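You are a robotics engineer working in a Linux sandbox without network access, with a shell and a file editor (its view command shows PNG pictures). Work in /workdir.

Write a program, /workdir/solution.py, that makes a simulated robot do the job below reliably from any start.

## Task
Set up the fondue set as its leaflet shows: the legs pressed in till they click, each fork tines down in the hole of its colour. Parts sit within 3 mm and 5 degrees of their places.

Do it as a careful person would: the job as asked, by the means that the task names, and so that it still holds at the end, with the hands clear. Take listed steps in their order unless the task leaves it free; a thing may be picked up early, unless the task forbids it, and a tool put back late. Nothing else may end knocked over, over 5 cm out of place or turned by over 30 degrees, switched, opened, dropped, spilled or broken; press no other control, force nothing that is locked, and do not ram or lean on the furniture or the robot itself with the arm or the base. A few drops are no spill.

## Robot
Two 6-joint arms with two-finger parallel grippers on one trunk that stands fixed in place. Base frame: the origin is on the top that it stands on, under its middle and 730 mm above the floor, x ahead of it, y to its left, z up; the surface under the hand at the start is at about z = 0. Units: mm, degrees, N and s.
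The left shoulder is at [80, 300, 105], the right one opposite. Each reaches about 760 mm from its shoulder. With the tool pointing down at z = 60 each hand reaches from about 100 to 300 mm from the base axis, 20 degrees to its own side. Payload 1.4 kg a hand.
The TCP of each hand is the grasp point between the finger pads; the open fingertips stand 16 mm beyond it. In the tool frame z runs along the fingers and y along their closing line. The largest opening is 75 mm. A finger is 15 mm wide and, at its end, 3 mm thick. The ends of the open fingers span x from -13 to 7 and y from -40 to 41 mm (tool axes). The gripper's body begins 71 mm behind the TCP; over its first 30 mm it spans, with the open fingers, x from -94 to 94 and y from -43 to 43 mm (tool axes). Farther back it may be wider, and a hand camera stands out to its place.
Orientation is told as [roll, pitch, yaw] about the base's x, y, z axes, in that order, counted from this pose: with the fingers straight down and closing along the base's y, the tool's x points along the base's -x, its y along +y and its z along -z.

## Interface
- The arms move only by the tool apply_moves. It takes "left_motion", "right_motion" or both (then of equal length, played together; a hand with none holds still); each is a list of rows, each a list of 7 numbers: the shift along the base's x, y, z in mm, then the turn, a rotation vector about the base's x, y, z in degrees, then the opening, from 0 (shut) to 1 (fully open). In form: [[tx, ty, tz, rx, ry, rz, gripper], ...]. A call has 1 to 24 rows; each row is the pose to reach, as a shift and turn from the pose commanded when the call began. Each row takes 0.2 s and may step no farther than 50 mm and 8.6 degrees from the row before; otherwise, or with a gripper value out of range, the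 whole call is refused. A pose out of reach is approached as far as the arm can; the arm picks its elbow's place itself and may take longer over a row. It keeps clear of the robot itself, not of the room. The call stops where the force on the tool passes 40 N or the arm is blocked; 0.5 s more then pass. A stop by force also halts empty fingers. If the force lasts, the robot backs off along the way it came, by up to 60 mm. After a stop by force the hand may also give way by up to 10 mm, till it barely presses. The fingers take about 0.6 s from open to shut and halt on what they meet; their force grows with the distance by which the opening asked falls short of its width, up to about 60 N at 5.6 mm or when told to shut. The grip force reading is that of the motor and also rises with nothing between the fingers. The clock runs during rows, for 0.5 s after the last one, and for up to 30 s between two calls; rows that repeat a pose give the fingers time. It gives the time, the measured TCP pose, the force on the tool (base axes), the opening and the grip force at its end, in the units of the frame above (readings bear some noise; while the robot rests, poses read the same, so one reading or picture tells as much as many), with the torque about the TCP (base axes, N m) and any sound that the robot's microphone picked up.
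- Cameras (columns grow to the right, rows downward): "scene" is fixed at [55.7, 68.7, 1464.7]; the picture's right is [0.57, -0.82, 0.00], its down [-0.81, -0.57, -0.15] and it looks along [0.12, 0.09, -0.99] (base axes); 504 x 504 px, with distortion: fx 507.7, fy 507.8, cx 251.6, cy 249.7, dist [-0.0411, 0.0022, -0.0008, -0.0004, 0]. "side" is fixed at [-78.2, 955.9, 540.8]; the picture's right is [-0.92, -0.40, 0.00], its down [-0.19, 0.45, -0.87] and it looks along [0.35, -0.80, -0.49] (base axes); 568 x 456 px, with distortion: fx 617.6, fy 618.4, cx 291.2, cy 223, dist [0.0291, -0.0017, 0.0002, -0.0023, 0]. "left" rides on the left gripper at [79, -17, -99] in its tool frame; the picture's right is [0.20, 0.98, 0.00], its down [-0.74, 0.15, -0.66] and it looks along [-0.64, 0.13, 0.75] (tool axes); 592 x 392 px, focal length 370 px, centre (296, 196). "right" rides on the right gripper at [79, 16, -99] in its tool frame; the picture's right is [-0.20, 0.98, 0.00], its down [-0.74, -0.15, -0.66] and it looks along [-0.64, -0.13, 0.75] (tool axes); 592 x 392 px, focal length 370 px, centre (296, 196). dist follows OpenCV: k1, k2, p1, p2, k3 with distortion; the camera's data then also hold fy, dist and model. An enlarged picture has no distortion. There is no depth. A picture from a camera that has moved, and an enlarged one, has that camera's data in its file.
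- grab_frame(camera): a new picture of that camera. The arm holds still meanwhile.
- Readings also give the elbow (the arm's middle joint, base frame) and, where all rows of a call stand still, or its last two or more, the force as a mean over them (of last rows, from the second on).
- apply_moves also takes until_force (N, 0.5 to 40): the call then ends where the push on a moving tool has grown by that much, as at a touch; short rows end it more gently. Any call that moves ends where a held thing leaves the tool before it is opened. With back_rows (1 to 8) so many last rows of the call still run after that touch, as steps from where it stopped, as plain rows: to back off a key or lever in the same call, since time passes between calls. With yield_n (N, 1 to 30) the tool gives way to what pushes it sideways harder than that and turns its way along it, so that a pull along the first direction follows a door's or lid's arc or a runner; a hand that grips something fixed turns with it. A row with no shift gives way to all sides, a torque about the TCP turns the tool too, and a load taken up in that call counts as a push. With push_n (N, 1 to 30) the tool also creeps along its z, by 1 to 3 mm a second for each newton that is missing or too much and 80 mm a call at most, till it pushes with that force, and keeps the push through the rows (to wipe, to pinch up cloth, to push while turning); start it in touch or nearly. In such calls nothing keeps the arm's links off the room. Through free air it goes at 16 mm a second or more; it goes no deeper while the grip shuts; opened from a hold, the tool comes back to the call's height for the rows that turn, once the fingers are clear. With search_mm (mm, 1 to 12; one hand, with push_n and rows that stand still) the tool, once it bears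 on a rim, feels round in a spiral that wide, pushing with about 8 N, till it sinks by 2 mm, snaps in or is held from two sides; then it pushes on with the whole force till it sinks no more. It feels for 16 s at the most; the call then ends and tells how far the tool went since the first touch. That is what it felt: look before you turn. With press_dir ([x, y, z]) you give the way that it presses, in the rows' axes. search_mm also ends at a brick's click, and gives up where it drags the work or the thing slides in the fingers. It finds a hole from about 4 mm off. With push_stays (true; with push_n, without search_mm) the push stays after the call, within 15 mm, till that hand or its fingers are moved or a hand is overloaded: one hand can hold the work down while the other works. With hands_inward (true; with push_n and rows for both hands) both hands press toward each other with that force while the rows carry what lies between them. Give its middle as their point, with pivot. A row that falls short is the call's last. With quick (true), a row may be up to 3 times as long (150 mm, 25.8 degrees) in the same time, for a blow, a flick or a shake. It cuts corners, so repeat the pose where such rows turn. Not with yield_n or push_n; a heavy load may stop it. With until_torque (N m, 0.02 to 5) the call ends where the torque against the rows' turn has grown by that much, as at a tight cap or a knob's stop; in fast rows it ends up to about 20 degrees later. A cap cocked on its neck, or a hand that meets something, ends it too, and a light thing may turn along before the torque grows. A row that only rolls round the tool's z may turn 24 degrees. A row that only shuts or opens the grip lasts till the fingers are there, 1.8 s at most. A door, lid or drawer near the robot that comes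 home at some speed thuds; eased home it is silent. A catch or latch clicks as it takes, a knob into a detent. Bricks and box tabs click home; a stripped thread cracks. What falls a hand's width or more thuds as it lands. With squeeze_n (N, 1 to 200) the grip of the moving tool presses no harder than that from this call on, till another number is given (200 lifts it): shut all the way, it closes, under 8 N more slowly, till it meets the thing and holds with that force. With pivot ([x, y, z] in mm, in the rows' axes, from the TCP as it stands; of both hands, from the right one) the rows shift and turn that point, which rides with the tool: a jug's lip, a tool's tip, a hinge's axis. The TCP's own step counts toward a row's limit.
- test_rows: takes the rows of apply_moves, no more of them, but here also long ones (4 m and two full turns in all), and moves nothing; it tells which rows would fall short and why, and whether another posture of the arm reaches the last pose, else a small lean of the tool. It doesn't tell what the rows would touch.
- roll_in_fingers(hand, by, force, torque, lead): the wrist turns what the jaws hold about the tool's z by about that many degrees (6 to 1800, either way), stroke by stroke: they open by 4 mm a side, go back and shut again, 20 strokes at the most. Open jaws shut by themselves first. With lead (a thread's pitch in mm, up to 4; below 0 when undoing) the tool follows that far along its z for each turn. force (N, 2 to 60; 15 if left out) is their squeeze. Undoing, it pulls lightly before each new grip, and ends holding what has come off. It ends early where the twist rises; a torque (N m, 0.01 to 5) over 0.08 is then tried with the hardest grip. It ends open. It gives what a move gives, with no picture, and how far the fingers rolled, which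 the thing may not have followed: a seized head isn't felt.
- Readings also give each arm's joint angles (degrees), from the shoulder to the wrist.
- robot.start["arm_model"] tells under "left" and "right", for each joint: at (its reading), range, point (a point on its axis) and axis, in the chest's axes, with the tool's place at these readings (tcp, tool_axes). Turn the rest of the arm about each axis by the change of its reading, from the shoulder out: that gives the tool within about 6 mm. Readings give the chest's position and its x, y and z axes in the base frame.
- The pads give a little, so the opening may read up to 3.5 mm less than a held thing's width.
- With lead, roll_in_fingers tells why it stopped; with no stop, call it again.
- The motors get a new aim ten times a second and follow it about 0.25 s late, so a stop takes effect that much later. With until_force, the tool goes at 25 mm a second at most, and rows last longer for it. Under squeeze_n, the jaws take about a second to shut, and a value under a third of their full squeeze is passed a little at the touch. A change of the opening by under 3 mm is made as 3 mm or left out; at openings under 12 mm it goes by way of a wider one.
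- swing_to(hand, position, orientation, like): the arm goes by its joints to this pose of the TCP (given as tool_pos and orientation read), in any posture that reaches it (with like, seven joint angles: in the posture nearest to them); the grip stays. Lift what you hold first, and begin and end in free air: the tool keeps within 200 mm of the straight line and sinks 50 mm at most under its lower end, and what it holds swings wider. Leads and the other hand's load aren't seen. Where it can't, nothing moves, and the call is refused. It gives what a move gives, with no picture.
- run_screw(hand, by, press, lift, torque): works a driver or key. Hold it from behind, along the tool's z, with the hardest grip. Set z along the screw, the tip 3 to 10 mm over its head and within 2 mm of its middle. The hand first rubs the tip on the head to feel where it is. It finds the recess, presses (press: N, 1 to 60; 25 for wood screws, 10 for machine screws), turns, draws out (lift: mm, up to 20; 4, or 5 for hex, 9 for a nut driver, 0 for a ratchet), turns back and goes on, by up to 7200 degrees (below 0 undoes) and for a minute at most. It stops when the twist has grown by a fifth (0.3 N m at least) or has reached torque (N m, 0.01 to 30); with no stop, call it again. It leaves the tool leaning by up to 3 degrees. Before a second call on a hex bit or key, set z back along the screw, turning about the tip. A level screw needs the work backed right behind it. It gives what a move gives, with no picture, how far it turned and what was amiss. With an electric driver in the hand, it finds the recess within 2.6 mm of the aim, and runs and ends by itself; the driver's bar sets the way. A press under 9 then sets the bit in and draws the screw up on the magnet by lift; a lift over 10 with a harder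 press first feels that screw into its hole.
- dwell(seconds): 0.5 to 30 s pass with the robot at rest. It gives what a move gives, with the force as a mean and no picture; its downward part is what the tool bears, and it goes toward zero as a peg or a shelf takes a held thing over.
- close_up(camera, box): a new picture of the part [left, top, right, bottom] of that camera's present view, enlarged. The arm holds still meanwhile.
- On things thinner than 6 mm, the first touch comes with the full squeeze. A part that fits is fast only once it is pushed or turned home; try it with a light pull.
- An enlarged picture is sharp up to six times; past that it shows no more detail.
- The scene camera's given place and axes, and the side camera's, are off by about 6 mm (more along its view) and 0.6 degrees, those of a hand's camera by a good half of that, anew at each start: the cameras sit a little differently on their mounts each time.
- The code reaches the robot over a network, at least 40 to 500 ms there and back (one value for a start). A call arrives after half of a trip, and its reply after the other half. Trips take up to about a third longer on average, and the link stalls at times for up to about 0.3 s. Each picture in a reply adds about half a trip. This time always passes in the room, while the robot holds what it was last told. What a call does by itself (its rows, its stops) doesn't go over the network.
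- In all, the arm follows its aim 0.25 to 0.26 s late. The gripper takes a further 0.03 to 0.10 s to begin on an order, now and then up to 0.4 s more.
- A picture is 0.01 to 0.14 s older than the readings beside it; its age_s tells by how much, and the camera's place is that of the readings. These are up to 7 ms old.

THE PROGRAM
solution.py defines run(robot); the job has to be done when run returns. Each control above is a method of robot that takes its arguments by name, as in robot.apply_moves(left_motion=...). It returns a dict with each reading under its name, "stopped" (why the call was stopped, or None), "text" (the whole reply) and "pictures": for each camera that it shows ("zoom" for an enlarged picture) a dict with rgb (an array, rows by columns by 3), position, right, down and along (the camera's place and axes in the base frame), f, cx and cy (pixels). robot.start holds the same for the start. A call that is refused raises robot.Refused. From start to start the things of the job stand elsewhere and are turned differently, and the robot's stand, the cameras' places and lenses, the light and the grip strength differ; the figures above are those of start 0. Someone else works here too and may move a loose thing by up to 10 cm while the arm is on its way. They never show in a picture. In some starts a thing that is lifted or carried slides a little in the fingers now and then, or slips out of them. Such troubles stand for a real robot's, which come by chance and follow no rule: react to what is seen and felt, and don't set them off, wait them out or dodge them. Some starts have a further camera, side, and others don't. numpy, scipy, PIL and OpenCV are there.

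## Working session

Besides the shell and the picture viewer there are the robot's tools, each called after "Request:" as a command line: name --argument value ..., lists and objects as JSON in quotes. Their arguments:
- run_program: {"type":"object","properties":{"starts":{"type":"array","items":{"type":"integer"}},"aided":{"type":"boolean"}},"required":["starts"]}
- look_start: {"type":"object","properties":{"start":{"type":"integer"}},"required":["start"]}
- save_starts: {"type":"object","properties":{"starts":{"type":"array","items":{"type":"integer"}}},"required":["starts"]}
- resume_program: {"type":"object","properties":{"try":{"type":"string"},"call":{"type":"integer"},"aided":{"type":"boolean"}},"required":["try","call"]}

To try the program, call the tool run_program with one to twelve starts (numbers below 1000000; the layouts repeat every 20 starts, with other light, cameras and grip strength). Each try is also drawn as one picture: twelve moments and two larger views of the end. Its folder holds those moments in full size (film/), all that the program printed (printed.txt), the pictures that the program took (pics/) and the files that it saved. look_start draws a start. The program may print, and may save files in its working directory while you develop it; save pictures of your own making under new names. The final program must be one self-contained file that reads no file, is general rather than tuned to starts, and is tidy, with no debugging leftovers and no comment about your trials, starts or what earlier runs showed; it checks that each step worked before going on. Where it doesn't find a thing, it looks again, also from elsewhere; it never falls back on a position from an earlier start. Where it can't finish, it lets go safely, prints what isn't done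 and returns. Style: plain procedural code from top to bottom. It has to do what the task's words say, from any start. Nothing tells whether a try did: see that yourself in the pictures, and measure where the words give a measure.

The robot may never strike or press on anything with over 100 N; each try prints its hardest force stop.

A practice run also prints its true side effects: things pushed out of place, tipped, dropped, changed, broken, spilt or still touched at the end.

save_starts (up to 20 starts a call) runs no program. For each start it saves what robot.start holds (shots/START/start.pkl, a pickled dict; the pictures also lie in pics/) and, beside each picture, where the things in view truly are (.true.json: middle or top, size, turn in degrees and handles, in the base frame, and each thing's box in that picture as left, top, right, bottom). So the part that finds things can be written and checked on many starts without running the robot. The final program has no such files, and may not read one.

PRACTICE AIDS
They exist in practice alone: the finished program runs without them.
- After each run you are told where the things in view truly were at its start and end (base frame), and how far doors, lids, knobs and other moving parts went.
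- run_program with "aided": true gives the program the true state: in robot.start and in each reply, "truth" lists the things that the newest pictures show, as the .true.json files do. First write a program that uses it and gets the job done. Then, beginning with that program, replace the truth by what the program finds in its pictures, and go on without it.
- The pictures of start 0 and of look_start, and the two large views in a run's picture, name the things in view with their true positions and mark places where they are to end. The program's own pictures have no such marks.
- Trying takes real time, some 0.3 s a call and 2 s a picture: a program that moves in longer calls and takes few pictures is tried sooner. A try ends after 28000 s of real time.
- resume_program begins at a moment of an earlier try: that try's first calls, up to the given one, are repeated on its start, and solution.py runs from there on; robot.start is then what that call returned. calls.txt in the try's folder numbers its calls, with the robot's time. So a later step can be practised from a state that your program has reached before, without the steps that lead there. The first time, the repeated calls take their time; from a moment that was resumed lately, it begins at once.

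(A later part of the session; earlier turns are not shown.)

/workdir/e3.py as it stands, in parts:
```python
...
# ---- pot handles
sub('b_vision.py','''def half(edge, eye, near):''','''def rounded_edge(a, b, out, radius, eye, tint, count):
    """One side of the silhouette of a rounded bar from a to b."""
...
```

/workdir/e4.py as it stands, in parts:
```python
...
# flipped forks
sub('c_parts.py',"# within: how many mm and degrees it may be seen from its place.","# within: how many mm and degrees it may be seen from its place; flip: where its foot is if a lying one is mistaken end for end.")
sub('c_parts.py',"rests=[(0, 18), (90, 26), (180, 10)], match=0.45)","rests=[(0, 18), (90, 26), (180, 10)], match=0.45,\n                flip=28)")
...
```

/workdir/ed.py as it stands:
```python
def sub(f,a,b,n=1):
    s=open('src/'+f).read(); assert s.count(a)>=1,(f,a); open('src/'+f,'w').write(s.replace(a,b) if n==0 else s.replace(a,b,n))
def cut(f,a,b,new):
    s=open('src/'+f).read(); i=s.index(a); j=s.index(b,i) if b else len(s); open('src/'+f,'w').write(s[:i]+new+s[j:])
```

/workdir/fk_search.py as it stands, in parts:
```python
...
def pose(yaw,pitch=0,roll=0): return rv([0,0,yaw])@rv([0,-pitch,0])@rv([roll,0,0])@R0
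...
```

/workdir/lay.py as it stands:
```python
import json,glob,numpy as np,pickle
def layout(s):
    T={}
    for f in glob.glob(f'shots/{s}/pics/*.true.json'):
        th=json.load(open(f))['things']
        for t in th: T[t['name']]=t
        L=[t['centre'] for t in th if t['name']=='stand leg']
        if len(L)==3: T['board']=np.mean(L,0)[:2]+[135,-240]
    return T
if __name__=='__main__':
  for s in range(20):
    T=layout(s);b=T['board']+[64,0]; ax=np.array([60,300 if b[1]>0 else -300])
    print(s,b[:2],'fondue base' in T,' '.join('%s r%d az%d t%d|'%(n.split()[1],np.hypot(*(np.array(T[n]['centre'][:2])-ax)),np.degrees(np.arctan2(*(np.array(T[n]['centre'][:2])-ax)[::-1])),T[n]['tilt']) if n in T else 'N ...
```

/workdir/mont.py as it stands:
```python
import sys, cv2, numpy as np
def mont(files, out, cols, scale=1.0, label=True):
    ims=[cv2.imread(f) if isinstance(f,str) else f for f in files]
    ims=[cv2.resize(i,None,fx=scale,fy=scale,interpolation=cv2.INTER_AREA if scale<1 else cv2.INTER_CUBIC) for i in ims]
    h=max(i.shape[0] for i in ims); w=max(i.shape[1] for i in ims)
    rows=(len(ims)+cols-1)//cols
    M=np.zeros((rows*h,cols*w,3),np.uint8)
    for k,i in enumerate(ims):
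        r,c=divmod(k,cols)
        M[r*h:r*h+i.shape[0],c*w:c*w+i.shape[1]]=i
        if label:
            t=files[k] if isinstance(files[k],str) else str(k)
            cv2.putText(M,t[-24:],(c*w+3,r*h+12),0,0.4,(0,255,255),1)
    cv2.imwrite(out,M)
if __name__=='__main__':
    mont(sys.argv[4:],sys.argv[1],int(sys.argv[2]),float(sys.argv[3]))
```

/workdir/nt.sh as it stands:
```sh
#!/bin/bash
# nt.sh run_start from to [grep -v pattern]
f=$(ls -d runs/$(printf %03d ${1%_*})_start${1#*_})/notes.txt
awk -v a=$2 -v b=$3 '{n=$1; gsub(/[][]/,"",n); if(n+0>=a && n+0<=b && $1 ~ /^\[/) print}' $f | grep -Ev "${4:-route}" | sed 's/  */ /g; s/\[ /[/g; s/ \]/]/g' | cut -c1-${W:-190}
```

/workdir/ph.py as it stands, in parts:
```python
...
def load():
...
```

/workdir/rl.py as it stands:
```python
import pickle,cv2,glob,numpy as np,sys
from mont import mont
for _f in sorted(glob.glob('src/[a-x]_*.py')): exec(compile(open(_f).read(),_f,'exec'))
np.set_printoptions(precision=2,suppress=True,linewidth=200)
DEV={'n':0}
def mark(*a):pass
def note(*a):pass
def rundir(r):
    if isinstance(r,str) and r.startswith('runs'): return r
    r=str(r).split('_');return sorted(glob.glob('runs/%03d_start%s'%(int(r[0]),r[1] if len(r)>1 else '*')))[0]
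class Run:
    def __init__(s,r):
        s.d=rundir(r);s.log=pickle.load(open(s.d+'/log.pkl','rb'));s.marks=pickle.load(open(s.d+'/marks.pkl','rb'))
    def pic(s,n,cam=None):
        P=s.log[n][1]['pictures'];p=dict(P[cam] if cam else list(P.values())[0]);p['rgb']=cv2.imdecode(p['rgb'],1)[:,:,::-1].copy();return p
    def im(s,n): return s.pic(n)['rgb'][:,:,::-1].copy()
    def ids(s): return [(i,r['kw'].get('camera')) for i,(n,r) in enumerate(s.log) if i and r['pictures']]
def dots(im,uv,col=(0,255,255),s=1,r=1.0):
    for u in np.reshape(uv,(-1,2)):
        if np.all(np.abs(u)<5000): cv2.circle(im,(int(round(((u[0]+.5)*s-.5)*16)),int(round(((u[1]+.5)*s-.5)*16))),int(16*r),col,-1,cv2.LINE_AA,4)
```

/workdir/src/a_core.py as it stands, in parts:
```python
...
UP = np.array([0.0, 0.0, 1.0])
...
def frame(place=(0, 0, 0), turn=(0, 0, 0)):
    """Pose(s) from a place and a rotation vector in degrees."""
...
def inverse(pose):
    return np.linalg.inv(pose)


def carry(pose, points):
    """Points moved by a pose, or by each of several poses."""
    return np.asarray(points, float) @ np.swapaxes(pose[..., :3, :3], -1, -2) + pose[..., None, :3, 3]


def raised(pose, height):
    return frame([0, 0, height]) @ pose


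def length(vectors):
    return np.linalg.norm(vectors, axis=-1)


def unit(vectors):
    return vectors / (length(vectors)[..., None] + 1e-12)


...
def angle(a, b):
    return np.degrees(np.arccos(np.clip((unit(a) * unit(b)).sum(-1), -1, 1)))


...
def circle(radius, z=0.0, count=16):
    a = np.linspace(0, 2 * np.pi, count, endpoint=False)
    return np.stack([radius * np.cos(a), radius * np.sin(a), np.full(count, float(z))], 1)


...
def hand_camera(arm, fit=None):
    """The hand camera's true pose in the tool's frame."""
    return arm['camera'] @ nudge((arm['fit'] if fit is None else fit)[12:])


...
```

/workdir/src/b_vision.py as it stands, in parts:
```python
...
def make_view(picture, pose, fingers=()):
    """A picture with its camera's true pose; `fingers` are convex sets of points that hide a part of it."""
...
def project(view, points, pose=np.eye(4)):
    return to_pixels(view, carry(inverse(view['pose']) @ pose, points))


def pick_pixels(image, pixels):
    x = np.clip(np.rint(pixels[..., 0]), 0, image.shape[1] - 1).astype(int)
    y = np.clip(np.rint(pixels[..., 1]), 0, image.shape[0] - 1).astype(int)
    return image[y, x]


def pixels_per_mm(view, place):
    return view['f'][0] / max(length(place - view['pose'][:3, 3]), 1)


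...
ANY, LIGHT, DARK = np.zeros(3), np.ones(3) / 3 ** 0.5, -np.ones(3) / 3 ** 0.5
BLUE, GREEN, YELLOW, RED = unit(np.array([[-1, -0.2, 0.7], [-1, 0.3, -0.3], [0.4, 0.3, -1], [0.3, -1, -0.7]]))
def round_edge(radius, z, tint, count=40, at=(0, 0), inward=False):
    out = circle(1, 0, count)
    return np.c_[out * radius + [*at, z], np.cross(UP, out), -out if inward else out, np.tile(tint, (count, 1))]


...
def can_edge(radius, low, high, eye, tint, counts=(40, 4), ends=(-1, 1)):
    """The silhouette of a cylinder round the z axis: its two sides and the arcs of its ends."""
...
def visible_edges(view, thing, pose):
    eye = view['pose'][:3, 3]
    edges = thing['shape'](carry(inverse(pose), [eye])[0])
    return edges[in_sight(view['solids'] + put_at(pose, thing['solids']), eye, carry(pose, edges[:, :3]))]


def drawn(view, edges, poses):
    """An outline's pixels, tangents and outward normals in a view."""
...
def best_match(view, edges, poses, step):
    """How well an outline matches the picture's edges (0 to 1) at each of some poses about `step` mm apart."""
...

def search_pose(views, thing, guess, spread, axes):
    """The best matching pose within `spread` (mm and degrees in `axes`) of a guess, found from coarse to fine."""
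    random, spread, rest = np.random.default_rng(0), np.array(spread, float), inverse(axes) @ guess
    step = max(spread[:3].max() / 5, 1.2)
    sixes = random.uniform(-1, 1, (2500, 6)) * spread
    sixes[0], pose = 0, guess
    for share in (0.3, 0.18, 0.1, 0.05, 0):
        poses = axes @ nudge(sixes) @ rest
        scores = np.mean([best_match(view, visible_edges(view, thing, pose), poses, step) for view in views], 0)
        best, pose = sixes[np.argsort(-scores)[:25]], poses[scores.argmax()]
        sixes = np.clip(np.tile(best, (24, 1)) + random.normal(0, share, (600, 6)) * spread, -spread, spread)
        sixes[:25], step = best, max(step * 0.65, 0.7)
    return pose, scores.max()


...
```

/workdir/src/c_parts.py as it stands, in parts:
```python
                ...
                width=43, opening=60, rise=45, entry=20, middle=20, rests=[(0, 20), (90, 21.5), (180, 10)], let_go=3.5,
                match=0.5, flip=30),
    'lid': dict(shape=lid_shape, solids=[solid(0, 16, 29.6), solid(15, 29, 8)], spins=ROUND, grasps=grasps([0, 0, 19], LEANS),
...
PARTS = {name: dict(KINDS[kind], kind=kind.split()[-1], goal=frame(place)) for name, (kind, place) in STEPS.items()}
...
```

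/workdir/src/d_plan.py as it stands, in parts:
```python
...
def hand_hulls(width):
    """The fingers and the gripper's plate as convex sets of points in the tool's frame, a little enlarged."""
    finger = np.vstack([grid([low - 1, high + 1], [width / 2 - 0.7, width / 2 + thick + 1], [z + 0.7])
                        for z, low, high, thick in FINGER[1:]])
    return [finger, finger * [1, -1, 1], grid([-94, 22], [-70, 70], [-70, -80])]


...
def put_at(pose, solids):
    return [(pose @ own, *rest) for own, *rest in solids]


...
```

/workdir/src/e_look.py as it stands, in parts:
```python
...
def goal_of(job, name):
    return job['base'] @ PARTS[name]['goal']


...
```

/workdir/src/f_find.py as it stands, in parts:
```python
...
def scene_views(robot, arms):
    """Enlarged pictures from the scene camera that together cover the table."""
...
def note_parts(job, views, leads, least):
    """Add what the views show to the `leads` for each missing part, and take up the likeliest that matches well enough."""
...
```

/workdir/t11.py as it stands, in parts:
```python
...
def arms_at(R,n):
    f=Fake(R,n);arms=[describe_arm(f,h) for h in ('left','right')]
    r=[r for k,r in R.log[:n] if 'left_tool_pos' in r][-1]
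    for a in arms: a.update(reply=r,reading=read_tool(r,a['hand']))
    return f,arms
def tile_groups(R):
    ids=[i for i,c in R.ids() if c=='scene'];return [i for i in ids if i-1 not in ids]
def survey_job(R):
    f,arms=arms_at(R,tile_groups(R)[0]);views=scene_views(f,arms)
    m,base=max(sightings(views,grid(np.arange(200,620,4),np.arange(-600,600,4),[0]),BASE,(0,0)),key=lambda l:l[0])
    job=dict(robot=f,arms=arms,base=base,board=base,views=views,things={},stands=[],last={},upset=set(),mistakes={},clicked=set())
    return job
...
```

View /workdir/v/a.png

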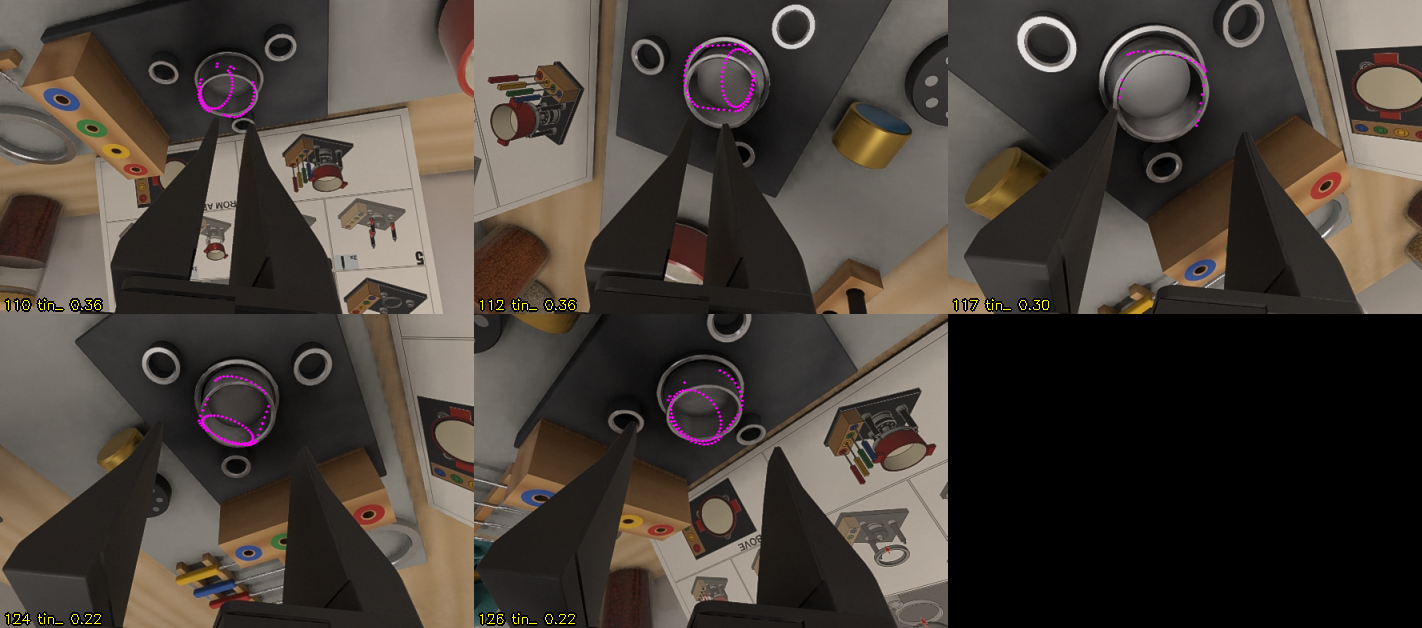

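```bash
cd /workdir && for s in 101 102 106; do n=$(grep "FAILED.*stopped on" runs/021_start$s/notes.txt | head -1 | sed 's/^\[\([0-9]*\)\].*/\1/'); echo == $s; W=330 ./nt.sh 21_$s $((n-3)) $((n)) 'route|evidence|viewpoints'; done; n=$(grep "FAILED.*go in" runs/021_start101/notes.txt | head -1 | sed 's/^\[\([0-9]*\)\].*/\1/'); echo == 101; W=150 ./nt.sh 21_101 $((n-16)) $((n+22)) 'route|evidence|viewpoints'
```

```text
== 101
[305] play right 2 541.50 at [249.07 -411.04 64.13] lag [-1.67 2.61 -0.56] F [-4.3, -0.6, -0.6] w 28.00 0.00 
[306] play right 6 543.30 at [248.44 -413.71 35.11] lag [-2.49 -0.22 0.33] F [-6.0, -2.1, 1.1] w 28.00 0.10 
[307] play right 2 544.50 at [248.43 -413.5 34.82] lag [-2.59 -0.02 0.03] F [-3.9, -2.4, -0.3] w 12.20 55.60 
[308] play right 7 545.50 at [248.88 -413.79 38.54] lag [-2.22 -0.62 -41.29] F [-4.8, -2.6, -2.1] w 12.20 56.00 right hand out of reach, approached as far as the arm can: row 2 (row 2: joint 6 at its end (1 is at the shoulder); short by 8.0 mm and 0.0 degrees)
[308] FAILED red fork the arm was stopped on its way
== 102
[583] base 0.82 [-1.55 1.93 1.16 0.3 0.36 0.08]
[583] part blue fork 1 0.63 0.95 [-0.14 -0.31 -2.48 0.46 -2.5 1.35] [331.02 135.97 29.53]
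[583] stays? -0.51 [0.58 -0.26]
[584] play right 2 1094.20 at [363.81 25.02 199.77] lag [0.6 0.9 -0.17] F [-1.2, -1.4, -1.6] w 74.90 0.00 
[586] play right 19 1097.50 at [243.39 18.67 287.2] lag [92.17 30.73 22.47] F [0.6, 0.3, 0.3] w 74.90 0.10 right hand out of reach, approached as far as the arm can: row 11 (row 11: the arm would meet the other arm; short by 14.0 mm and 5.0 degrees)
[586] FAILED blue fork the arm was stopped on its way
== 106
[535] play left 10 951.00 at [381.58 137.15 213.6] lag [11.77 -0.2 25.47] F [-2.3, 3.1, 19.7] w 12.20 57.40 
[535] bring 6 [-30.15 6.45 32.32 2.34 6.1 2.48]
[536] play left 8 953.20 at [385.11 134.31 211.38] lag [15.37 -3.1 23.27] F [-2.8, 7.6, 27.3] w 12.20 57.20 
[536] bring 6 [-33.05 7.56 29.79 1.61 5.92 1.59]
[537] play left 8 955.50 at [385.87 132.44 209.26] lag [16.17 -5. 21.17] F [-3.8, 7.9, 36.2] w 12.30 57.10 
[537] bring 6 [-33.88 9.69 27.66 1.66 6. 0.88]
[538] play left 8 956.20 at [391.45 134.5 224.09] lag [21.37 -2.5 35.87] F [0.2, 0.3, 5.7] w 12.20 57.10 stops so far: 1 | stopped in row 1 (left hand): the arm was blocked; the commanded pose is now the measured one
[538] FAILED blue fork the arm was stopped on its way
== 101
[444] play right 2 764.10 at [454.57 -246.13 176.56] lag [-1.11 -0.97 -1.35] F [-2.3, -0.3, -0.7] w 12.20 56.00 
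[445] play right 7 766.10 at [454.47 -246.96 221.83] lag [-1.24 -1.82 -1.06] F [2.0, -0.2, -4.0] w 12.20 55.90 
[446] held yellow fork near [0.08 -0.08 0.51 0.14 0.12 -0.24] gain 1.07 0.83 [0.68 0.1 -2.05 -0.23 4.92 0.05]
[446] place yellow fork 2 0.97 [447.8 -246.42 32. -0. -0. -179.76]
[447] play right 3 767.70 at [438.61 -247. 248.38] lag [-0.69 -0.66 -1.7] F [1.0, -0.4, -1.8] w 12.20 56.20 
[448] held yellow fork near [0.07 -0.03 -0.15 0.01 0.11 -0.07] gain 1.12 0.82 [0.52 0.18 -2.23 -0.32 3.91 0.08]
[449] play right 4 769.50 at [438.79 -246.28 235.62] lag [-0.51 0.12 -0.51] F [0.2, 0.4, 2.0] w 12.20 56.60 
[449] bring 57 [0.56 0.31 56.5 0.16 -0.01 0.03]
[450] held yellow fork near [0.11 -0.16 -0.25 0.01 0.09 0.11] gain 1.06 0.82 [0.55 0.21 -2.53 -0.39 4.88 0.17]
[451] play left 19 774.40 at [239.25 -148.71 263.03] lag [-0.03 -0.05 -1.44] F [2.2, -4.6, 2.7] w 74.90 0.10 
[453] play left 13 777.80 at [398.11 -132.63 281.09] lag [-1.23 -0.39 2.24] F [0.6, -0.7, 2.2] w 74.90 0.10 
[455] play left 18 782.10 at [259.75 304.29 202.85] lag [3.3 1.04 -1.89] F [2.4, -1.2, 2.5] w 74.90 0.10 
[455] base 0.98 [-1.79 0.37 0.46 0.06 0.19 0.14]
[455] base 0.95 [0.88 1.68 -0.45 -0.3 0.27 -0.07]
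[455] part yellow fork 2 0.69 0.76 [1.06 -0.25 -3.78 -0.1 6.51 0.3] [428.53 -245.65 89.74]
[456] play right 3 783.80 at [441.79 -245.72 230.43] lag [-1.41 0.45 -0.54] F [3.3, -0.3, 2.6] w 11.90 56.50 
[456] bring 52 [1.81 -0.89 51.5 -0.2 -0.14 -0.22]
[457] play right 2 784.80 at [442.58 -245.81 230.03] lag [-0.61 0.35 -0.94] F [-0.5, -1.3, -0.6] w 11.90 55.90 
[457] bring 52 [1.01 -0.84 51.11 -0.22 -0.14 -0.33]
[458] play right 2 785.80 at [443.55 -245.93 232.04] lag [0.29 0.15 1.16] F [-1.3, 0.3, -1.3] w 11.90 55.80 
[458] bring 52 [-0.43 -0.38 53.13 -0.07 0.04 0.22]
[460] play right 4 787.30 at [443.81 -245.93 224.4] lag [0.47 0.14 3.56] F [-2.1, -0.1, 3.0] w 11.90 56.40 
[460] bring 42 [-1.46 -0.48 45.52 -0.11 0.34 0.11]
[460] FAILED yellow fork the yellow fork doesn't go in
[461] play right 8 789.50 at [443.64 -245.15 279.84] lag [-0.32 0.77 0.53] F [-1.3, -0.1, -2.6] w 11.90 55.50 
[461] place yellow fork 2 0.97 [447.8 -246.42 32. -0. -0. -179.76]
[462] play right 2 790.50 at [442.72 -246.2 248.68] lag [-0.38 -0.02 -1.33] F [2.5, 0.6, 3.1] w 11.90 55.60 
[463] held yellow fork near [-0.85 0.54 0.92 -0.27 -0.12 0.35] gain 0.83 0.82 [-1.66 0.46 1.18 -0.46 0.43 0.42]
[464] play right 5 792.50 at [442.18 -247.27 235.51] lag [0.09 -0.65 0.12] F [2.2, 1.2, 1.6] w 11.90 55.60 
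[464] bring 57 [-0.07 0.26 57.1 -0.14 -0.01 0.02]
[465] held yellow fork near [0.05 0.05 -0.12 -0.03 0.12 -0.01] gain 0.84 0.83 [-0.51 0.08 -0.3 -0.02 1.31 0.02]
[466] play left 18 797.10 at [235.22 -130.43 240.3] lag [1.27 0.52 -1.01] F [1.6, -1.5, 2.0] w 74.90 0.10 
[468] play left 15 800.90 at [399.4 -132.7 279.52] lag [-0.68 -0.46 0.64] F [-4.6, 2.5, -2.2] w 74.90 0.00 
[470] play left 18 805.30 at [257.65 303. 203.87] lag [1.2 -0.26 -0.89] F [2.7, -0.7, 2.7] w 74.90 0.20 
[470] base 0.96 [-0.94 0.71 -0.17 0.29 0.06 0.2]
[470] base 0.91 [0.92 1.24 -0.01 -0.28 0.14 -0.14]
[470] part yellow fork 2 0.72 0.76 [0.65 1.22 -1.09 0.01 0.3 -0.28] [448. -245.55 89.54]
[471] play right 3 806.90 at [441.49 -248.82 230.52] lag [-1.87 -0.94 -0.13] F [3.0, 0.2, 2.6] w 11.90 55.80 
[471] bring 52 [1.65 0.85 51.85 -0.03 0.07 -0.02]
[472] play right 2 807.90 at [442.51 -248.31 230.2] lag [-0.87 -0.44 -0.43] F [-0.8, -0.4, 0.0] w 11.90 56.30 
[472] bring 52 [0.38 0.29 51.54 -0.05 0.17 0.08]
[474] play right 4 809.50 at [443.76 -247.24 220.74] lag [0.42 0.65 0.07] F [0.0, -1.9, 1.0] w 11.90 55.70 
[474] bring 42 [-0.64 -0.65 42.06 0. 0.08 0.09]
[475] play right 8 811.60 at [445.17 -247.5 198.4] lag [1.56 0.31 7.88] F [-4.2, -0.2, 6.4] w 12.20 55.40 
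[475] bring 12 [-4.6 -0.63 19.83 -0.1 1.07 -0.11]
[476] play right 5 813.20 at [443.55 -248.07 196.87] lag [4.65 -0.46 13.06] F [-6.4, -1.5, 8.5] w 12.20 55.90 
[476] bring 6 [-14.24 -1.11 18.78 -0.52 3.04 -0.27]
[477] play right 5 814.80 at [443.55 -247.39 196.17] lag [4.65 0.24 12.36] F [-2.5, -0.3, 10.2] w 12.20 56.00 
[477] bring 6 [-14.21 -1.76 18.08 -0.5 3.04 -0.17]
[478] play right 4 816.20 at [443.38 -247.22 194.61] lag [4.55 0.44 10.76] F [-2.5, -1.1, 11.1] w 12.20 56.10 
[478] bring 6 [-13.49 -1.46 16.49 -0.33 2.85 -0.24]
[479] play right 4 817.60 at [443.85 -247.74 192.22] lag [5.25 -0.06 8.26] F [-1.1, 0.8, 12.4] w 12.20 56.40 
[479] bring 6 [-11.8 -0.66 13.92 -0.22 2.06 -0.23]
[480] play right 4 819.00 at [443.34 -246.57 191.52] lag [4.75 1.14 7.56] F [1.2, -0.6, 11.8] w 12.20 56.10 
[480] bring 6 [-10.98 -2.05 13.23 -0.29 1.95 0.06]
[481] play right 3 820.20 at [443.52 -246.54 188.24] lag [4.73 1.13 11.87] F [-5.5, -2.7, 17.4] w 12.20 56.30 
[481] bring -1.50 [-12.77 -2.29 10.07 -0.38 2.65 -0.05]
[481] FAILED yellow fork the yellow fork doesn't go down
[482] play right 9 822.60 at [428.61 -246.72 205.04] lag [-12.59 0.58 -39.53] F [3.1, 0.6, -3.9] w 11.90 55.80 
[482] place yellow fork 2 0.97 [447.8 -246.42 32. -0. -0. -179.76]
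```

```bash
cd /workdir && cat > tr.py <<'E'
# tr.py run_start name from to: changes of a thing's truth
import sys,pickle,numpy as np
from rl import rundir
log=pickle.load(open(rundir(sys.argv[1])+'/log.pkl','rb'));seen=set()
a,b=int(sys.argv[3]),int(sys.argv[4])
for i,(n,r) in enumerate(log):
    for t in r.get('truth',[]):
        if sys.argv[2] in t['name']:
            v=(tuple(int(c) for c in t['centre']),t['tilt'],t['yaw'])
            if v not in seen and a<=i<=b: print(i,*v,end=' | ')
            seen.add(v)
print()
E
W=140 ./nt.sh 21_106 518 535 'route|evidence|viewpoints'; python3 tr.py 21_106 fork 512 545;  python3 tr.py 21_101 fork 440 486
```

```text
[518] play left 7 917.20 at [255.03 12.95 78.27] lag [0.53 0.41 -0.42] F [0.1, 0.2, -2.0] w 12.10 57.30 
[519] held blue fork near [1.21 0.09 -0.43 0.07 -0. -0.18] gain 1.09 0.84 [2.11 -0.07 -1.77 -0.04 -2.59 0.09]
[519] place blue fork 2 0.86 [379.14 137.79 32. 0. 0. 179.51]
[520] play left 24 923.20 at [287.79 143.43 273.77] lag [-1.23 -0.74 -0.62] F [-1.0, 1.0, -3.5] w 12.10 56.70 
[521] play left 10 925.80 at [372.52 137.87 251.98] lag [-0.8 0.13 0.31] F [-0.3, -0.4, 1.9] w 12.10 57.10 
[522] held blue fork near [0.29 -0.06 -0.66 0.01 0. 0.06] gain 0.99 0.69 [0.33 -0.07 -0.79 0.04 0.09 0.06]
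[523] play left 5 927.90 at [372.48 137.97 236.35] lag [-0.85 0.19 -1.32] F [1.9, -3.2, 3.5] w 12.10 56.90 
[523] bring 57 [1.29 -0.98 55.67 -0.29 -0.17 0.19]
[524] held blue fork near [0.28 -0.07 -0.66 -0.01 0.06 0.13] gain 0.99 0.73 [0.31 -0.1 -0.83 0.01 0.41 0.13]
[525] play right 14 931.90 at [190.94 0.14 270.65] lag [0.55 0.8 1.2] F [0.1, -3.0, -4.3] w 75.00 0.10 
[527] play right 19 936.60 at [397.2 6.23 187.42] lag [-0.59 -0.71 -0.74] F [1.9, 1.3, 1.8] w 75.00 0.00 
[529] play right 23 942.10 at [252.23 -316.62 207.7] lag [-0.18 0.56 0.56] F [1.4, 1.1, 1.0] w 75.00 0.10 
[529] base 0.93 [-9.85 -2.27 -11.92 -0.93 0.94 0.19]
[529] base 0.12 [-12.92 -9.63 -16.35 -2.68 0.73 1.31]
[529] part blue fork 1 0.75 0.88 [2.19 -0.38 -0.45 0.03 1.29 -0.05] [374.14 138.23 86.65]
[530] play left 2 943.30 at [373.36 137.66 233.7] lag [-1.24 -0.46 -0.79] F [1.3, -0.5, 2.1] w 12.10 57.60 
[530] bring 52 [2.16 0.52 51.19 0.04 -0.34 0.12]
[531] play left 2 944.50 at [375.18 138.02 233.8] lag [0.56 -0.06 -0.69] F [-0.7, -0.4, -0.6] w 12.10 56.90 
[531] bring 52 [-0.43 0.01 51.31 -0.03 -0.04 -0.31]
[533] play left 4 946.10 at [374.97 137.06 226.57] lag [0.32 -0.98 2.1] F [-1.1, 3.0, -0.3] w 12.10 57.10 
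[533] bring 42 [-1.05 1.63 44.11 0.23 0.27 -0.16]
[534] play left 8 948.40 at [385.56 137.72 220.45] lag [10.31 0.4 25.98] F [-3.7, 0.6, 12.5] w 12.10 57.00 
[534] bring 12 [-26.29 5.17 39.3 2. 5.84 1.59]
[535] play left 10 951.00 at [381.58 137.15 213.6] lag [11.77 -0.2 25.47] F [-2.3, 3.1, 19.7] w 12.20 57.40 
[535] bring 6 [-30.15 6.45 32.32 2.34 6.1 2.48]
517 (311, 22, 27) 90 -90.0 | 518 (311, 22, 71) 90 -90.0 | 520 (290, 188, 229) 42 49.0 | 521 (374, 148, 194) 1 90.0 | 523 (374, 148, 178) 1 90.0 | 530 (376, 149, 176) 1 90.0 | 531 (378, 148, 176) 2 89.0 | 533 (379, 148, 169) 2 90.0 | 534 (387, 148, 169) 2 91.0 | 535 (386, 149, 169) 3 92.0 | 536 (451, 149, 121) 0 92.0 | 536 (389, 147, 169) 1 91.0 | 537 (390, 147, 169) 1 91.0 | 538 (394, 145, 169) 2 91.0 | 539 (383, 143, 206) 2 89.0 | 540 (363, 148, 199) 11 88.0 | 542 (374, 146, 179) 4 88.0 | 544 (374, 146, 178) 4 89.0 | 
445 (456, -251, 165) 7 90.0 | 446 (456, -251, 166) 7 90.0 | 447 (440, -253, 192) 7 90.0 | 449 (440, -252, 180) 7 90.0 | 453 (440, -251, 179) 7 90.0 | 456 (450, -251, 174) 1 90.0 | 458 (451, -250, 176) 1 90.0 | 460 (452, -250, 169) 1 90.0 | 461 (452, -249, 225) 1 90.0 | 462 (450, -251, 193) 1 90.0 | 464 (450, -251, 180) 1 90.0 | 466 (450, -252, 180) 1 90.0 | 471 (450, -253, 175) 1 90.0 | 472 (451, -253, 175) 0 90.0 | 474 (452, -253, 165) 0 90.0 | 475 (453, -253, 144) 1 90.0 | 476 (452, -253, 144) 1 90.0 | 482 (441, -253, 150) 3 90.0 | 483 (448, -253, 185) 3 90.0 | 485 (457, -252, 178) 5 90.0 | 
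```

```bash
cd /workdir && cat t21.py | head -40; cat > t24.py <<'E'
# tin outline with and without a tint, on logged fits
from rl import *
import glob
def mk(tint):
    def tin_shape(eye):
        top = [round_edge(18.4, 30, BLUE)]
        return np.vstack([can_edge(21.2, 1.4, 29.6, eye, tint, (40, 6))] + (top if angle(eye - UP * 30, UP) < 75 else []))
    return dict(PARTS['tin'],shape=tin_shape)
T=[mk(ANY),mk(YELLOW),mk(unit(np.array([.3,.1,-1])))]
res=[]
for d in sorted(glob.glob('runs/02[01]_start*'))+sorted(glob.glob('runs/019_start*')):
    try:R=Run(d)
    except Exception: continue
    done=set()
    for n,k,fs in R.marks:
        if k!='fit':continue
        for f in fs:
            if f[4]!='tin_shape' or f[0] in done or f[0] is None: continue
            done.add(f[0])
            r=R.log[f[0]][1];tr=[t for t in r.get('truth',[]) if t['name']=='fuel tin']
            pic=R.pic(f[0]);hand=R.log[f[0]][1]['kw']['camera']
            w=[x[hand+'_width'] for _,x in R.log[:f[0]+1] if hand+'_width' in x][-1]
            arm=[m[2] for m in R.marks if m[1]=='arm' and m[2]['hand']==hand][-1]
            tool=f[6]@inverse(hand_camera(arm))
            v=make_view(pic,f[6],[carry(tool,p) for p in hand_hulls(w)]);pose=f[7]
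            res.append((d[5:],f[0],int(w),int(angle(pose[:3,2],UP)),int(pose[2,3]),[round(search_pose([v],t,pose,[1,1,1,1,1,.1],pose)[1],2) for t in T]))
    if '107' in d: print([r[1:] for r in res if r[0]==d[5:]][:24])
good=np.array([r[5] for r in res if '107' not in r[0] and r[5][0]>0.45]);print(len(good));print(np.percentile(good,[0,2,10,50,90],axis=0))
for r in sorted([r for r in res if '107' not in r[0] and r[5][0]>0.45],key=lambda r:r[5][1])[:6]: print(r)
E
timeout 570 python3 t24.py
```

```text
# offline: the survey's scene search in many runs, against the truth
from t11 import *
from lay import layout
import time
rl.note=lambda *a:0
for d in sys.argv[1:]:
    R=Run(d);job=survey_job(R);g=tile_groups(R)[0];out=[]
    job['arms'].sort(key=lambda arm: length(arm['foot'] - job['base'][:3, 3]))
    seat=np.round(layout(int(d.split('_')[1])%20)['board']/10)*10+[60,25]
    leads={n:[] for n in PARTS};t0=time.time()
    note_parts(job,job['views'],leads,0.58)
    for n,p in PARTS.items():
        tr=[t['centre'] for k,r in R.log[:g+11] for t in r.get('truth',[]) if t['name'].split()[-1]==p['kind']]
        if n not in job['things']: out.append(n.split()[0][:3]+'?');continue
        if not tr: out.append(n[:3]+'-notruth');continue
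        c=np.array(tr)[:,:2]+(job['base'][:2,3]-seat);pose=job['things'][n]
        e=length(carry(pose,[[0,0,89 if 'fork' in n else p['middle']]])[0,:2]-c).min()
        if e>7: out.append('%s!%d(%.2f)'%(n[:5],e,max(v for v,_ in leads[n])))
    print(d,' '.join(out),'%ds'%(time.time()-t0),flush=True)
[(82, 61, 1, 11, [np.float64(0.83), np.float64(0.79), np.float64(0.78)]), (84, 61, 1, 11, [np.float64(0.81), np.float64(0.68), np.float64(0.64)]), (86, 59, 0, 9, [np.float64(0.85), np.float64(0.77), np.float64(0.71)]), (88, 59, 0, 9, [np.float64(0.87), np.float64(0.78), np.float64(0.73)]), (92, 41, 0, 54, [np.float64(0.85), np.float64(0.73), np.float64(0.7)]), (110, 14, 106, 52, [np.float64(0.5), np.float64(-0.08), np.float64(0.0)]), (112, 14, 106, 52, [np.float64(0.59), np.float64(-0.05), np.float64(0.05)]), (115, 59, 120, 58, [np.float64(0.62), np.float64(-0.09), np.float64(-0.01)]), (117, 59, 120, 59, [np.float64(0.59), np.float64(-0.11), np.float64(-0.04)]), (124, 66, 133, 58, [np.float64(0.56), np.float64(-0.08), np.float64(-0.0)]), (126, 66, 133, 58, [np.float64(0.53), np.float64(-0.08), np.float64(-0.02)]), (128, 60, 144, 65, [np.float64(0.65), np.float64(-0.02), np.float64(0.09)]), (130, 60, 144, 64, [np.float64(0.58), np.float64(-0.07), np.float64(0.02)]), (137, 16, 147, 64, [np.float64(0.31), np.float64(-0.14), np.float64(-0.1)]), (139, 16, 147, 64, [np.float64(0.76), np.float64(-0.06), np.float64(0.06)]), (142, 60, 147, 64, [np.float64(0.49), np.float64(-0.08), np.float64(0.03)]), (144, 60, 147, 62, [np.float64(0.48), np.float64(-0.08), np.float64(-0.01)]), (147, 60, 140, 72, [np.float64(0.67), np.float64(-0.09), np.float64(-0.02)]), (149, 60, 140, 72, [np.float64(0.46), np.float64(-0.1), np.float64(-0.05)]), (151, 60, 148, 74, [np.float64(0.77), np.float64(-0.07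), np.float64(0.02)]), (153, 60, 148, 74, [np.float64(0.65), np.float64(-0.12), np.float64(-0.08)]), (155, 60, 148, 74, [np.float64(0.14), np.float64(0.01), np.float64(0.04)]), (157, 60, 150, 71, [np.float64(0.71), np.float64(-0.13), np.float64(-0.08)]), (159, 60, 150, 71, [np.float64(0.78), np.float64(-0.09), np.float64(-0.03)])]
180
[[0.67 0.37 0.37]
 [0.71 0.39 0.38]
 [0.76 0.43 0.41]
 [0.82 0.7  0.69]
 [0.87 0.82 0.82]]
('021_start100', 97, 53, 0, 31, [np.float64(0.72), np.float64(0.37), np.float64(0.38)])
('021_start102', 104, 52, 0, 31, [np.float64(0.69), np.float64(0.37), np.float64(0.37)])
('019_start76', 95, 53, 0, 31, [np.float64(0.67), np.float64(0.37), np.float64(0.38)])
('020_start84', 101, 52, 0, 31, [np.float64(0.7), np.float64(0.38), np.float64(0.37)])
('021_start105', 117, 53, 0, 31, [np.float64(0.72), np.float64(0.4), np.float64(0.38)])
('020_start81', 105, 53, 0, 31, [np.float64(0.73), np.float64(0.41), np.float64(0.41)])
```

```bash
cd /workdir && python3 - <<'E'
s=open('t24.py').read()
s=s.replace("pose=f[7]\n","pose=f[7]\n            if 28<pose[2,3]<35: v['solids']=put_at(raised(pose,-4.4),PARTS['cup']['solids'])\n")
s=s.replace("    if '107' in d: print([r[1:] for r in res if r[0]==d[5:]][:24])\n","").replace("round(search_pose","round(float(search_pose").replace("pose)[1],2)","pose)[1]),2)").replace(",mk(unit(np.array([.3,.1,-1])))","")
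open('t24.py','w').write(s)
E
timeout 570 python3 t24.py; cat t11.py | head -50
```

```text
180
[[0.74 0.45]
 [0.78 0.52]
 [0.8  0.56]
 [0.85 0.71]
 [0.89 0.82]]
('021_start101', 85, 41, 0, 76, [0.8, 0.45])
('021_start101', 87, 41, 0, 64, [0.81, 0.47])
('020_start84', 101, 52, 0, 31, [0.82, 0.51])
('021_start102', 104, 52, 0, 31, [0.85, 0.51])
('020_start84', 91, 40, 0, 63, [0.81, 0.52])
('021_start100', 97, 53, 0, 31, [0.83, 0.52])
# offline: repeat the scene searches of a run with the present finder. usage: t11.py run_start name [upset]
from rl import *
import rl,time
def note(*a): print(*a)
rl.note=note
class Fake:
    def __init__(s,R,n):
        s.R,s.n=R,n; s.start=dict(R.log[0][1],pictures={c:R.pic(0,c) for c in R.log[0][1]['pictures']})
    def close_up(s,**k):
        s.n+=1; return {'pictures':{'zoom':s.R.pic(s.n-1)}}
def arms_at(R,n):
    f=Fake(R,n);arms=[describe_arm(f,h) for h in ('left','right')]
    r=[r for k,r in R.log[:n] if 'left_tool_pos' in r][-1]
    for a in arms: a.update(reply=r,reading=read_tool(r,a['hand']))
    return f,arms
def tile_groups(R):
    ids=[i for i,c in R.ids() if c=='scene'];return [i for i in ids if i-1 not in ids]
def survey_job(R):
    f,arms=arms_at(R,tile_groups(R)[0]);views=scene_views(f,arms)
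    m,base=max(sightings(views,grid(np.arange(200,620,4),np.arange(-600,600,4),[0]),BASE,(0,0)),key=lambda l:l[0])
    job=dict(robot=f,arms=arms,base=base,board=base,views=views,things={},stands=[],last={},upset=set(),mistakes={},clicked=set())
    return job
if __name__=='__main__':
    R=Run(sys.argv[1]);name=sys.argv[2];job=survey_job(R);rl.note=lambda *a:0
    note_parts(job,job['views'],{n:[] for n in PARTS},0.58);rl.note=note
    for n in PARTS:
        if n==name: break
        job['things'][n]=goal_of(job,n)
    for n in PARTS: job['things'].setdefault(n,frame([0,0,-500]))
    job['last'][name]=middle_of(name,job['things'].pop(name))
    if len(sys.argv)>3: job['upset'].add(name)
    print(job['last'],job['base'][:3,3])
    for g in tile_groups(R)[1:3]:
        f,arms=arms_at(R,g);views=[dict(v,earlier=e) for v,e in zip(scene_views(f,arms),job['views'])]
        t=time.time();note_parts(job,views,{n:[] for n in PARTS},0.5);job['things'].pop(name,0)
        tr=[t for k,r in R.log[g:g+10] for t in r.get('truth',[]) if name.split()[0] in t['name']]
        print(g,round(time.time()-t),{(tuple(t['centre']),t['tilt']) for t in tr})
```

```bash
cd /workdir && cat > t25.py <<'E'
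from t11 import *
def mk(mode):
    def tin_shape(eye):
        top = [round_edge(18.4, 30, BLUE)]
        e=can_edge(21.2, 1.4, 29.6, eye, YELLOW if mode else ANY, (40, 6))
        if mode==2: e[::3,9:]=0
        return np.vstack([e] + (top if angle(eye - UP * 30, UP) < 75 else []))
    return tin_shape
for d in sys.argv[1:]:
    R=Run(d);job=survey_job(R);job['arms'].sort(key=lambda arm: length(arm['foot'] - job['base'][:3, 3]))
    for n in PARTS:
        if n!='tin': job['things'][n]=frame([0,0,-500])
    print(d,job['base'][:2,3],{(tuple(t['centre']),t['tilt']) for k,r in R.log[:20] for t in r.get('truth',[]) if 'tin' in t['name']})
    for mode in (0,1,2):
        PARTS['tin']['shape']=mk(mode);note_parts(job,job['views'],{n:[] for n in PARTS},0.58);job['things'].pop('tin',0)
    if '107' in d:
        job['things']['cup']=goal_of(job,'cup');job['upset'].add('tin');job['last']['tin']=np.array([347,254,118.])
        f,arms=arms_at(R,tile_groups(R)[1]);views=[dict(v,earlier=e) for v,e in zip(scene_views(f,arms),job['views'])]
        for mode in (0,1,2):
            PARTS['tin']['shape']=mk(mode);note_parts(job,views,{n:[] for n in PARTS},0.5);job['things'].pop('tin',0)
E
timeout 570 python3 t25.py 21_107 21_104 21_101 21_102 21_106 20_85 | cut -c1-130
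```

```text
21_107 [412.79 227.22] {((278.0, 268.0, 25.0), 0)}
leads tin 0.58 0.83[261. 280.  30.]0 0.33[141.  59.  20.]0 0.26[262. 179.  30.]0
leads tin 0.58 0.76[262. 280.  30.]0 0.02[222. 391.  30.]0 -0.01[236.  10.  30.]0
leads tin 0.58 0.77[262. 280.  30.]0 0.08[237. -81.  30.]0 0.06[237.   2.  30.]0
leads tin 0.5 0.56[417. 232.  49.]89 0.43[297. 231.  32.]89 0.41[310. 225.  32.]89
leads tin 0.5 0.38[305. 231.  32.]89 0.35[304. 222.  32.]89 0.05[296. 231.  32.]89
leads tin 0.5 0.44[305. 231.  32.]89 0.40[304. 222.  32.]89 0.16[291. 229.  32.]89
21_104 [386.27 309.91] {((92.0, 120.0, 15.0), 0)}
leads tin 0.58 0.77[ 93. 114.  20.]0 0.35[100. 114.  20.]0 0.33[220. 181.  30.]0
leads tin 0.58 0.44[ 94. 112.  20.]0 0.08[204.  93.  30.]0 0.06[203.  37.  30.]0
leads tin 0.58 0.54[ 93. 114.  20.]0 0.12[199.  93.  30.]0 0.12[199.  38.  30.]0
21_101 [ 429.31 -129.5 ] {((148.0, -270.0, 15.0), 0)}
leads tin 0.58 0.31[294. -85.  30.]0 0.29[ 247. -392.   30.]0 0.28[ 247. -358.   30.]0
leads tin 0.58 0.10[ 246. -356.   30.]0 0.07[ 162. -349.   20.]0 0.04[ 246. -402.   30.]0
leads tin 0.58 0.14[ 246. -356.   30.]0 0.11[ 246. -392.   30.]0 0.09[ 247. -442.   30.]0
21_102 [382.93 252.41] {((115.0, 147.0, 15.0), 0)}
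leads tin 0.58 0.83[116. 137.  20.]0 0.30[258. 314.  30.]0 0.25[239. 130.  30.]0
leads tin 0.58 0.63[117. 136.  20.]0 0.03[199.  32.  30.]0 0.01[199. -53.  30.]0
leads tin 0.58 0.69[117. 135.  20.]0 0.07[198.  32.  30.]0 0.07[197. -53.  30.]0
21_106 [434.13 254.32] {((177.0, 161.0, 15.0), 0)}
leads tin 0.58 0.78[179. 152.  20.]0 0.31[293. 357.  30.]0 0.24[249.  -2.  30.]0
leads tin 0.58 0.55[181. 153.  20.]0 0.08[254.  41.  30.]0 0.03[274.  41.  30.]0
leads tin 0.58 0.62[180. 153.  20.]0 0.11[248.  41.  30.]0 0.07[249.  -2.  30.]0
20_85 [380.57 312.1 ] {((220.0, 295.0, 25.0), 0)}
leads tin 0.58 0.73[221. 292.  30.]0 0.30[257. 389.  30.]0 0.25[215.  54.  30.]0
leads tin 0.58 0.40[221. 292.  30.]0 0.05[215.  98.  30.]0 0.02[ 87. 373.  20.]0
leads tin 0.58 0.51[221. 292.  30.]0 0.11[215.  89.  30.]0 0.09[ 87. 373.  20.]0
```

```bash
cd /workdir && python3 - <<'E'
from ed import *
sub('b_vision.py','''def search_pose(views''','''def coloured_share(view, thing, pose):
    """How much of a thing's outline has a strong colour just inside."""
    pixels, _, normals = drawn(view, visible_edges(view, thing, pose), pose)
    pixels = pixels - normals * 4 * pixels_per_mm(view, pose[:3, 3])
    red, _, blue = np.log(pick_pixels(view['rgb'], pixels)[pick_pixels(view['clear'], pixels) > 0] + 25).T
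    return (np.abs(red - blue) > 0.3).sum() / max(len(red), 1)


def search_pose(views''')
sub('b_vision.py','''    return pose, scores.max()
''','''    if thing.get('coloured'):
        scores *= min(2 * max(coloured_share(view, thing, pose) for view in views), 1)
    return pose, scores.max()
''')
sub('c_parts.py',"match=0.5, flip=30)","match=0.5, flip=30, coloured=True)")
s=open('t24.py').read()
s=s.replace("[round(float(search_pose([v],t,pose,[1,1,1,1,1,.1],pose)[1]),2) for t in T]","[round(float(best_match(v,visible_edges(v,PARTS['tin'],pose),pose[None],0.7)[0]),2),round(float(coloured_share(v,PARTS['tin'],pose)),2)]")
s+="print([r[5][1] for r in res if '107' in r[0]])\n"
open('t24.py','w').write(s)
s=open('t25.py').read().replace("(0,1,2)","(0,)");open('t25.py','w').write(s)
E
timeout 280 python3 t24.py;timeout 280 python3 t25.py 21_107 21_104  21_106 20_85 | cut -c1-130
```

```text
180
[[0.46 0.67]
 [0.68 0.76]
 [0.75 0.94]
 [0.83 0.97]
 [0.88 0.99]]
('021_start101', 87, 41, 0, 64, [0.79, 0.67])
('021_start101', 85, 41, 0, 76, [0.75, 0.69])
('021_start101', 76, 58, 0, 0, [0.75, 0.71])
('020_start81', 76, 58, 0, 0, [0.75, 0.76])
('020_start81', 85, 41, 0, 75, [0.81, 0.76])
('020_start81', 87, 41, 0, 65, [0.81, 0.77])
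[0.98, 0.97, 0.97, 0.98, 1.0, 0.0, 0.0, 0.0, 0.0, 0.0, 0.0, 0.0, 0.0, 0.0, 0.0, 0.0, 0.0, 0.0, 0.0, 0.0, 0.0, 0.0, 0.0, 0.0, 0.0, 0.0, 0.0, 0.0, 1.0, 1.0, 1.0, 0.59, 0.58, 1.0, 0.0, 0.0, 0.88, 0.5, 0.0, 0.24, 1.0, 0.0, 0.95, 0.47, 1.0, 1.0, 1.0, 0.61, 0.56, 1.0, 0.0, 0.0, 0.0, 0.0]
21_107 [412.79 227.22] {((278.0, 268.0, 25.0), 0)}
leads tin 0.58 0.83[261. 280.  30.]0 0.22[240.   1.  30.]0 0.18[233. -42.  30.]0
leads tin 0.5 0.43[297. 231.  32.]89 0.41[310. 225.  32.]89 0.26[303. 227.  20.]179
21_104 [386.27 309.91] {((92.0, 120.0, 15.0), 0)}
leads tin 0.58 0.77[ 93. 114.  20.]0 0.35[100. 114.  20.]0 0.26[200.  81.  30.]0
21_106 [434.13 254.32] {((177.0, 161.0, 15.0), 0)}
leads tin 0.58 0.78[179. 152.  20.]0 0.24[249.  -2.  30.]0 0.23[249.  27.  30.]0
20_85 [380.57 312.1 ] {((220.0, 295.0, 25.0), 0)}
leads tin 0.58 0.25[215.  54.  30.]0 0.23[215.  88.  30.]0 0.18[179. 474.  30.]0
```

```bash
cd /workdir && cat > t26.py <<'E'
from rl import *
import glob
for d in sorted(glob.glob('runs/02[01]_start*'))+sorted(glob.glob('runs/019_start*')):
    try:R=Run(d)
    except Exception: continue
    out=[]
    for cam in ('scene',):
      for nm,z in (('fuel tin',15),('burner cup',-10)):
        for i,c in R.ids():
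            if c!=cam or i>14: continue
            t=[t for t in R.log[i][1].get('truth',[]) if t['name']==nm]
            if not t: continue
            b=t[0].get('box');im=R.pic(i)['rgb']
            if b is None: print(t[0]);raise SystemExit
            b=b[list(b)[0]] if isinstance(b,dict) else b
            x,y=int((b[0]+b[2])/2),int((b[1]+b[3])/2)
            if b[2]-b[0]>30 and b[3]-b[1]>30:
                c=im[y-5:y+5,x-5:x+5].reshape(-1,3).mean(0);l=np.log(c+25);out.append('%s %s %.2f'%(nm[-3:],c.astype(int),l[0]-l[2]));break
    print(d[5:],*out)
E
python3 t26.py
```

```text
{'name': 'fuel tin', 'centre': [148.0, -270.0, 15.0], 'size': [43.0, 43.0, 30.0], 'yaw': -175.0, 'tilt': 0, 'foot_top_z': [0.0, 30.0]}
```

```bash
cd /workdir && cat > t26.py <<'E'
from t11 import *
import glob
from lay import layout
rl.note=lambda *a:0
for d in sorted(glob.glob('runs/02[01]_start*'))+sorted(glob.glob('runs/019_start*')):
    try:R=Run(d)
    except Exception: continue
    l=[l for l in open(d+'/notes.txt') if 'base at' in l][-1]
    six=np.array([float(x) for x in l.split('[')[-1].strip().rstrip(']').split()])
    seat=np.round(layout(int(d.split('start')[1])%20)['board']/10)*10+[60,25]
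    f,arms=arms_at(R,tile_groups(R)[0]);views=scene_views(f,arms);out=[]
    for nm,z in (('fuel tin',15),('burner cup',-10)):
        t=[t for k,r in R.log[:16] for t in r.get('truth',[]) if t['name']==nm]
        if not t: continue
        p=np.array(t[0]['centre'])+[*(six[:2]-seat),z];v=min(views,key=lambda v:length(v['target']-p))
        px=project(v,circle(8,0,12)+p)
        if pick_pixels(v['clear'],px).min():
            c=pick_pixels(v['rgb'],px).mean(0);l=np.log(c+25);out.append('%s %s %.2f'%(nm[-3:],c.astype(int),l[0]-l[2]))
    m=np.log(np.median([np.median(v['rgb'].reshape(-1,3),0) for v in views],0)+25)
    print(d[5:],*out,'med %.2f'%(m[0]-m[2]))
E
python3 t26.py
```

```text
020_start81 tin [140 164 195] -0.29 cup [239 236 234] 0.02 med 0.21
020_start84 tin [129 176 215] -0.44 cup [253 253 253] 0.00 med 0.19
020_start85 tin [183 207 225] -0.18 cup [254 254 254] 0.00 med 0.32
020_start88 cup [180 171 164] 0.08 med 0.33
020_start90 tin [ 93 139 173] -0.51 med 0.22
020_start91 tin [ 53 120 162] -0.87 cup [214 214 214] 0.00 med 0.28
021_start100 tin [ 79 124 154] -0.54 cup [254 254 254] -0.00 med 0.39
021_start101 cup [230 225 217] 0.05 med 0.33
021_start102 tin [ 67 127 167] -0.73 cup [211 216 217] -0.02 med 0.31
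021_start103 tin [ 84 134 164] -0.54 cup [243 239 232] 0.04 med 0.26
021_start104 tin [101 172 222] -0.68 cup [226 232 231] -0.02 med 0.20
021_start105 med 0.23
021_start106 tin [ 76 128 164] -0.63 cup [189 187 185] 0.02 med 0.29
021_start107 tin [ 56 117 152] -0.77 cup [237 233 229] 0.03 med 0.28
019_start73 tin [ 71 128 162] -0.66 cup [177 177 171] 0.03 med 0.28
019_start74 tin [ 87 161 204] -0.71 cup [211 204 196] 0.06 med 0.30
019_start75 med 0.26
019_start76 tin [193 218 229] -0.15 cup [254 254 254] -0.00 med 0.33
019_start78 tin [ 79 133 176] -0.66 cup [254 254 254] -0.00 med 0.27
019_start79 tin [159 196 241] -0.37 cup [242 245 254] -0.04 med 0.19
019_start80 tin [ 63 123 165] -0.77 cup [225 224 226] -0.00 med 0.28
019_start86 tin [168 206 232] -0.28 cup [247 239 233] 0.05 med 0.34
```

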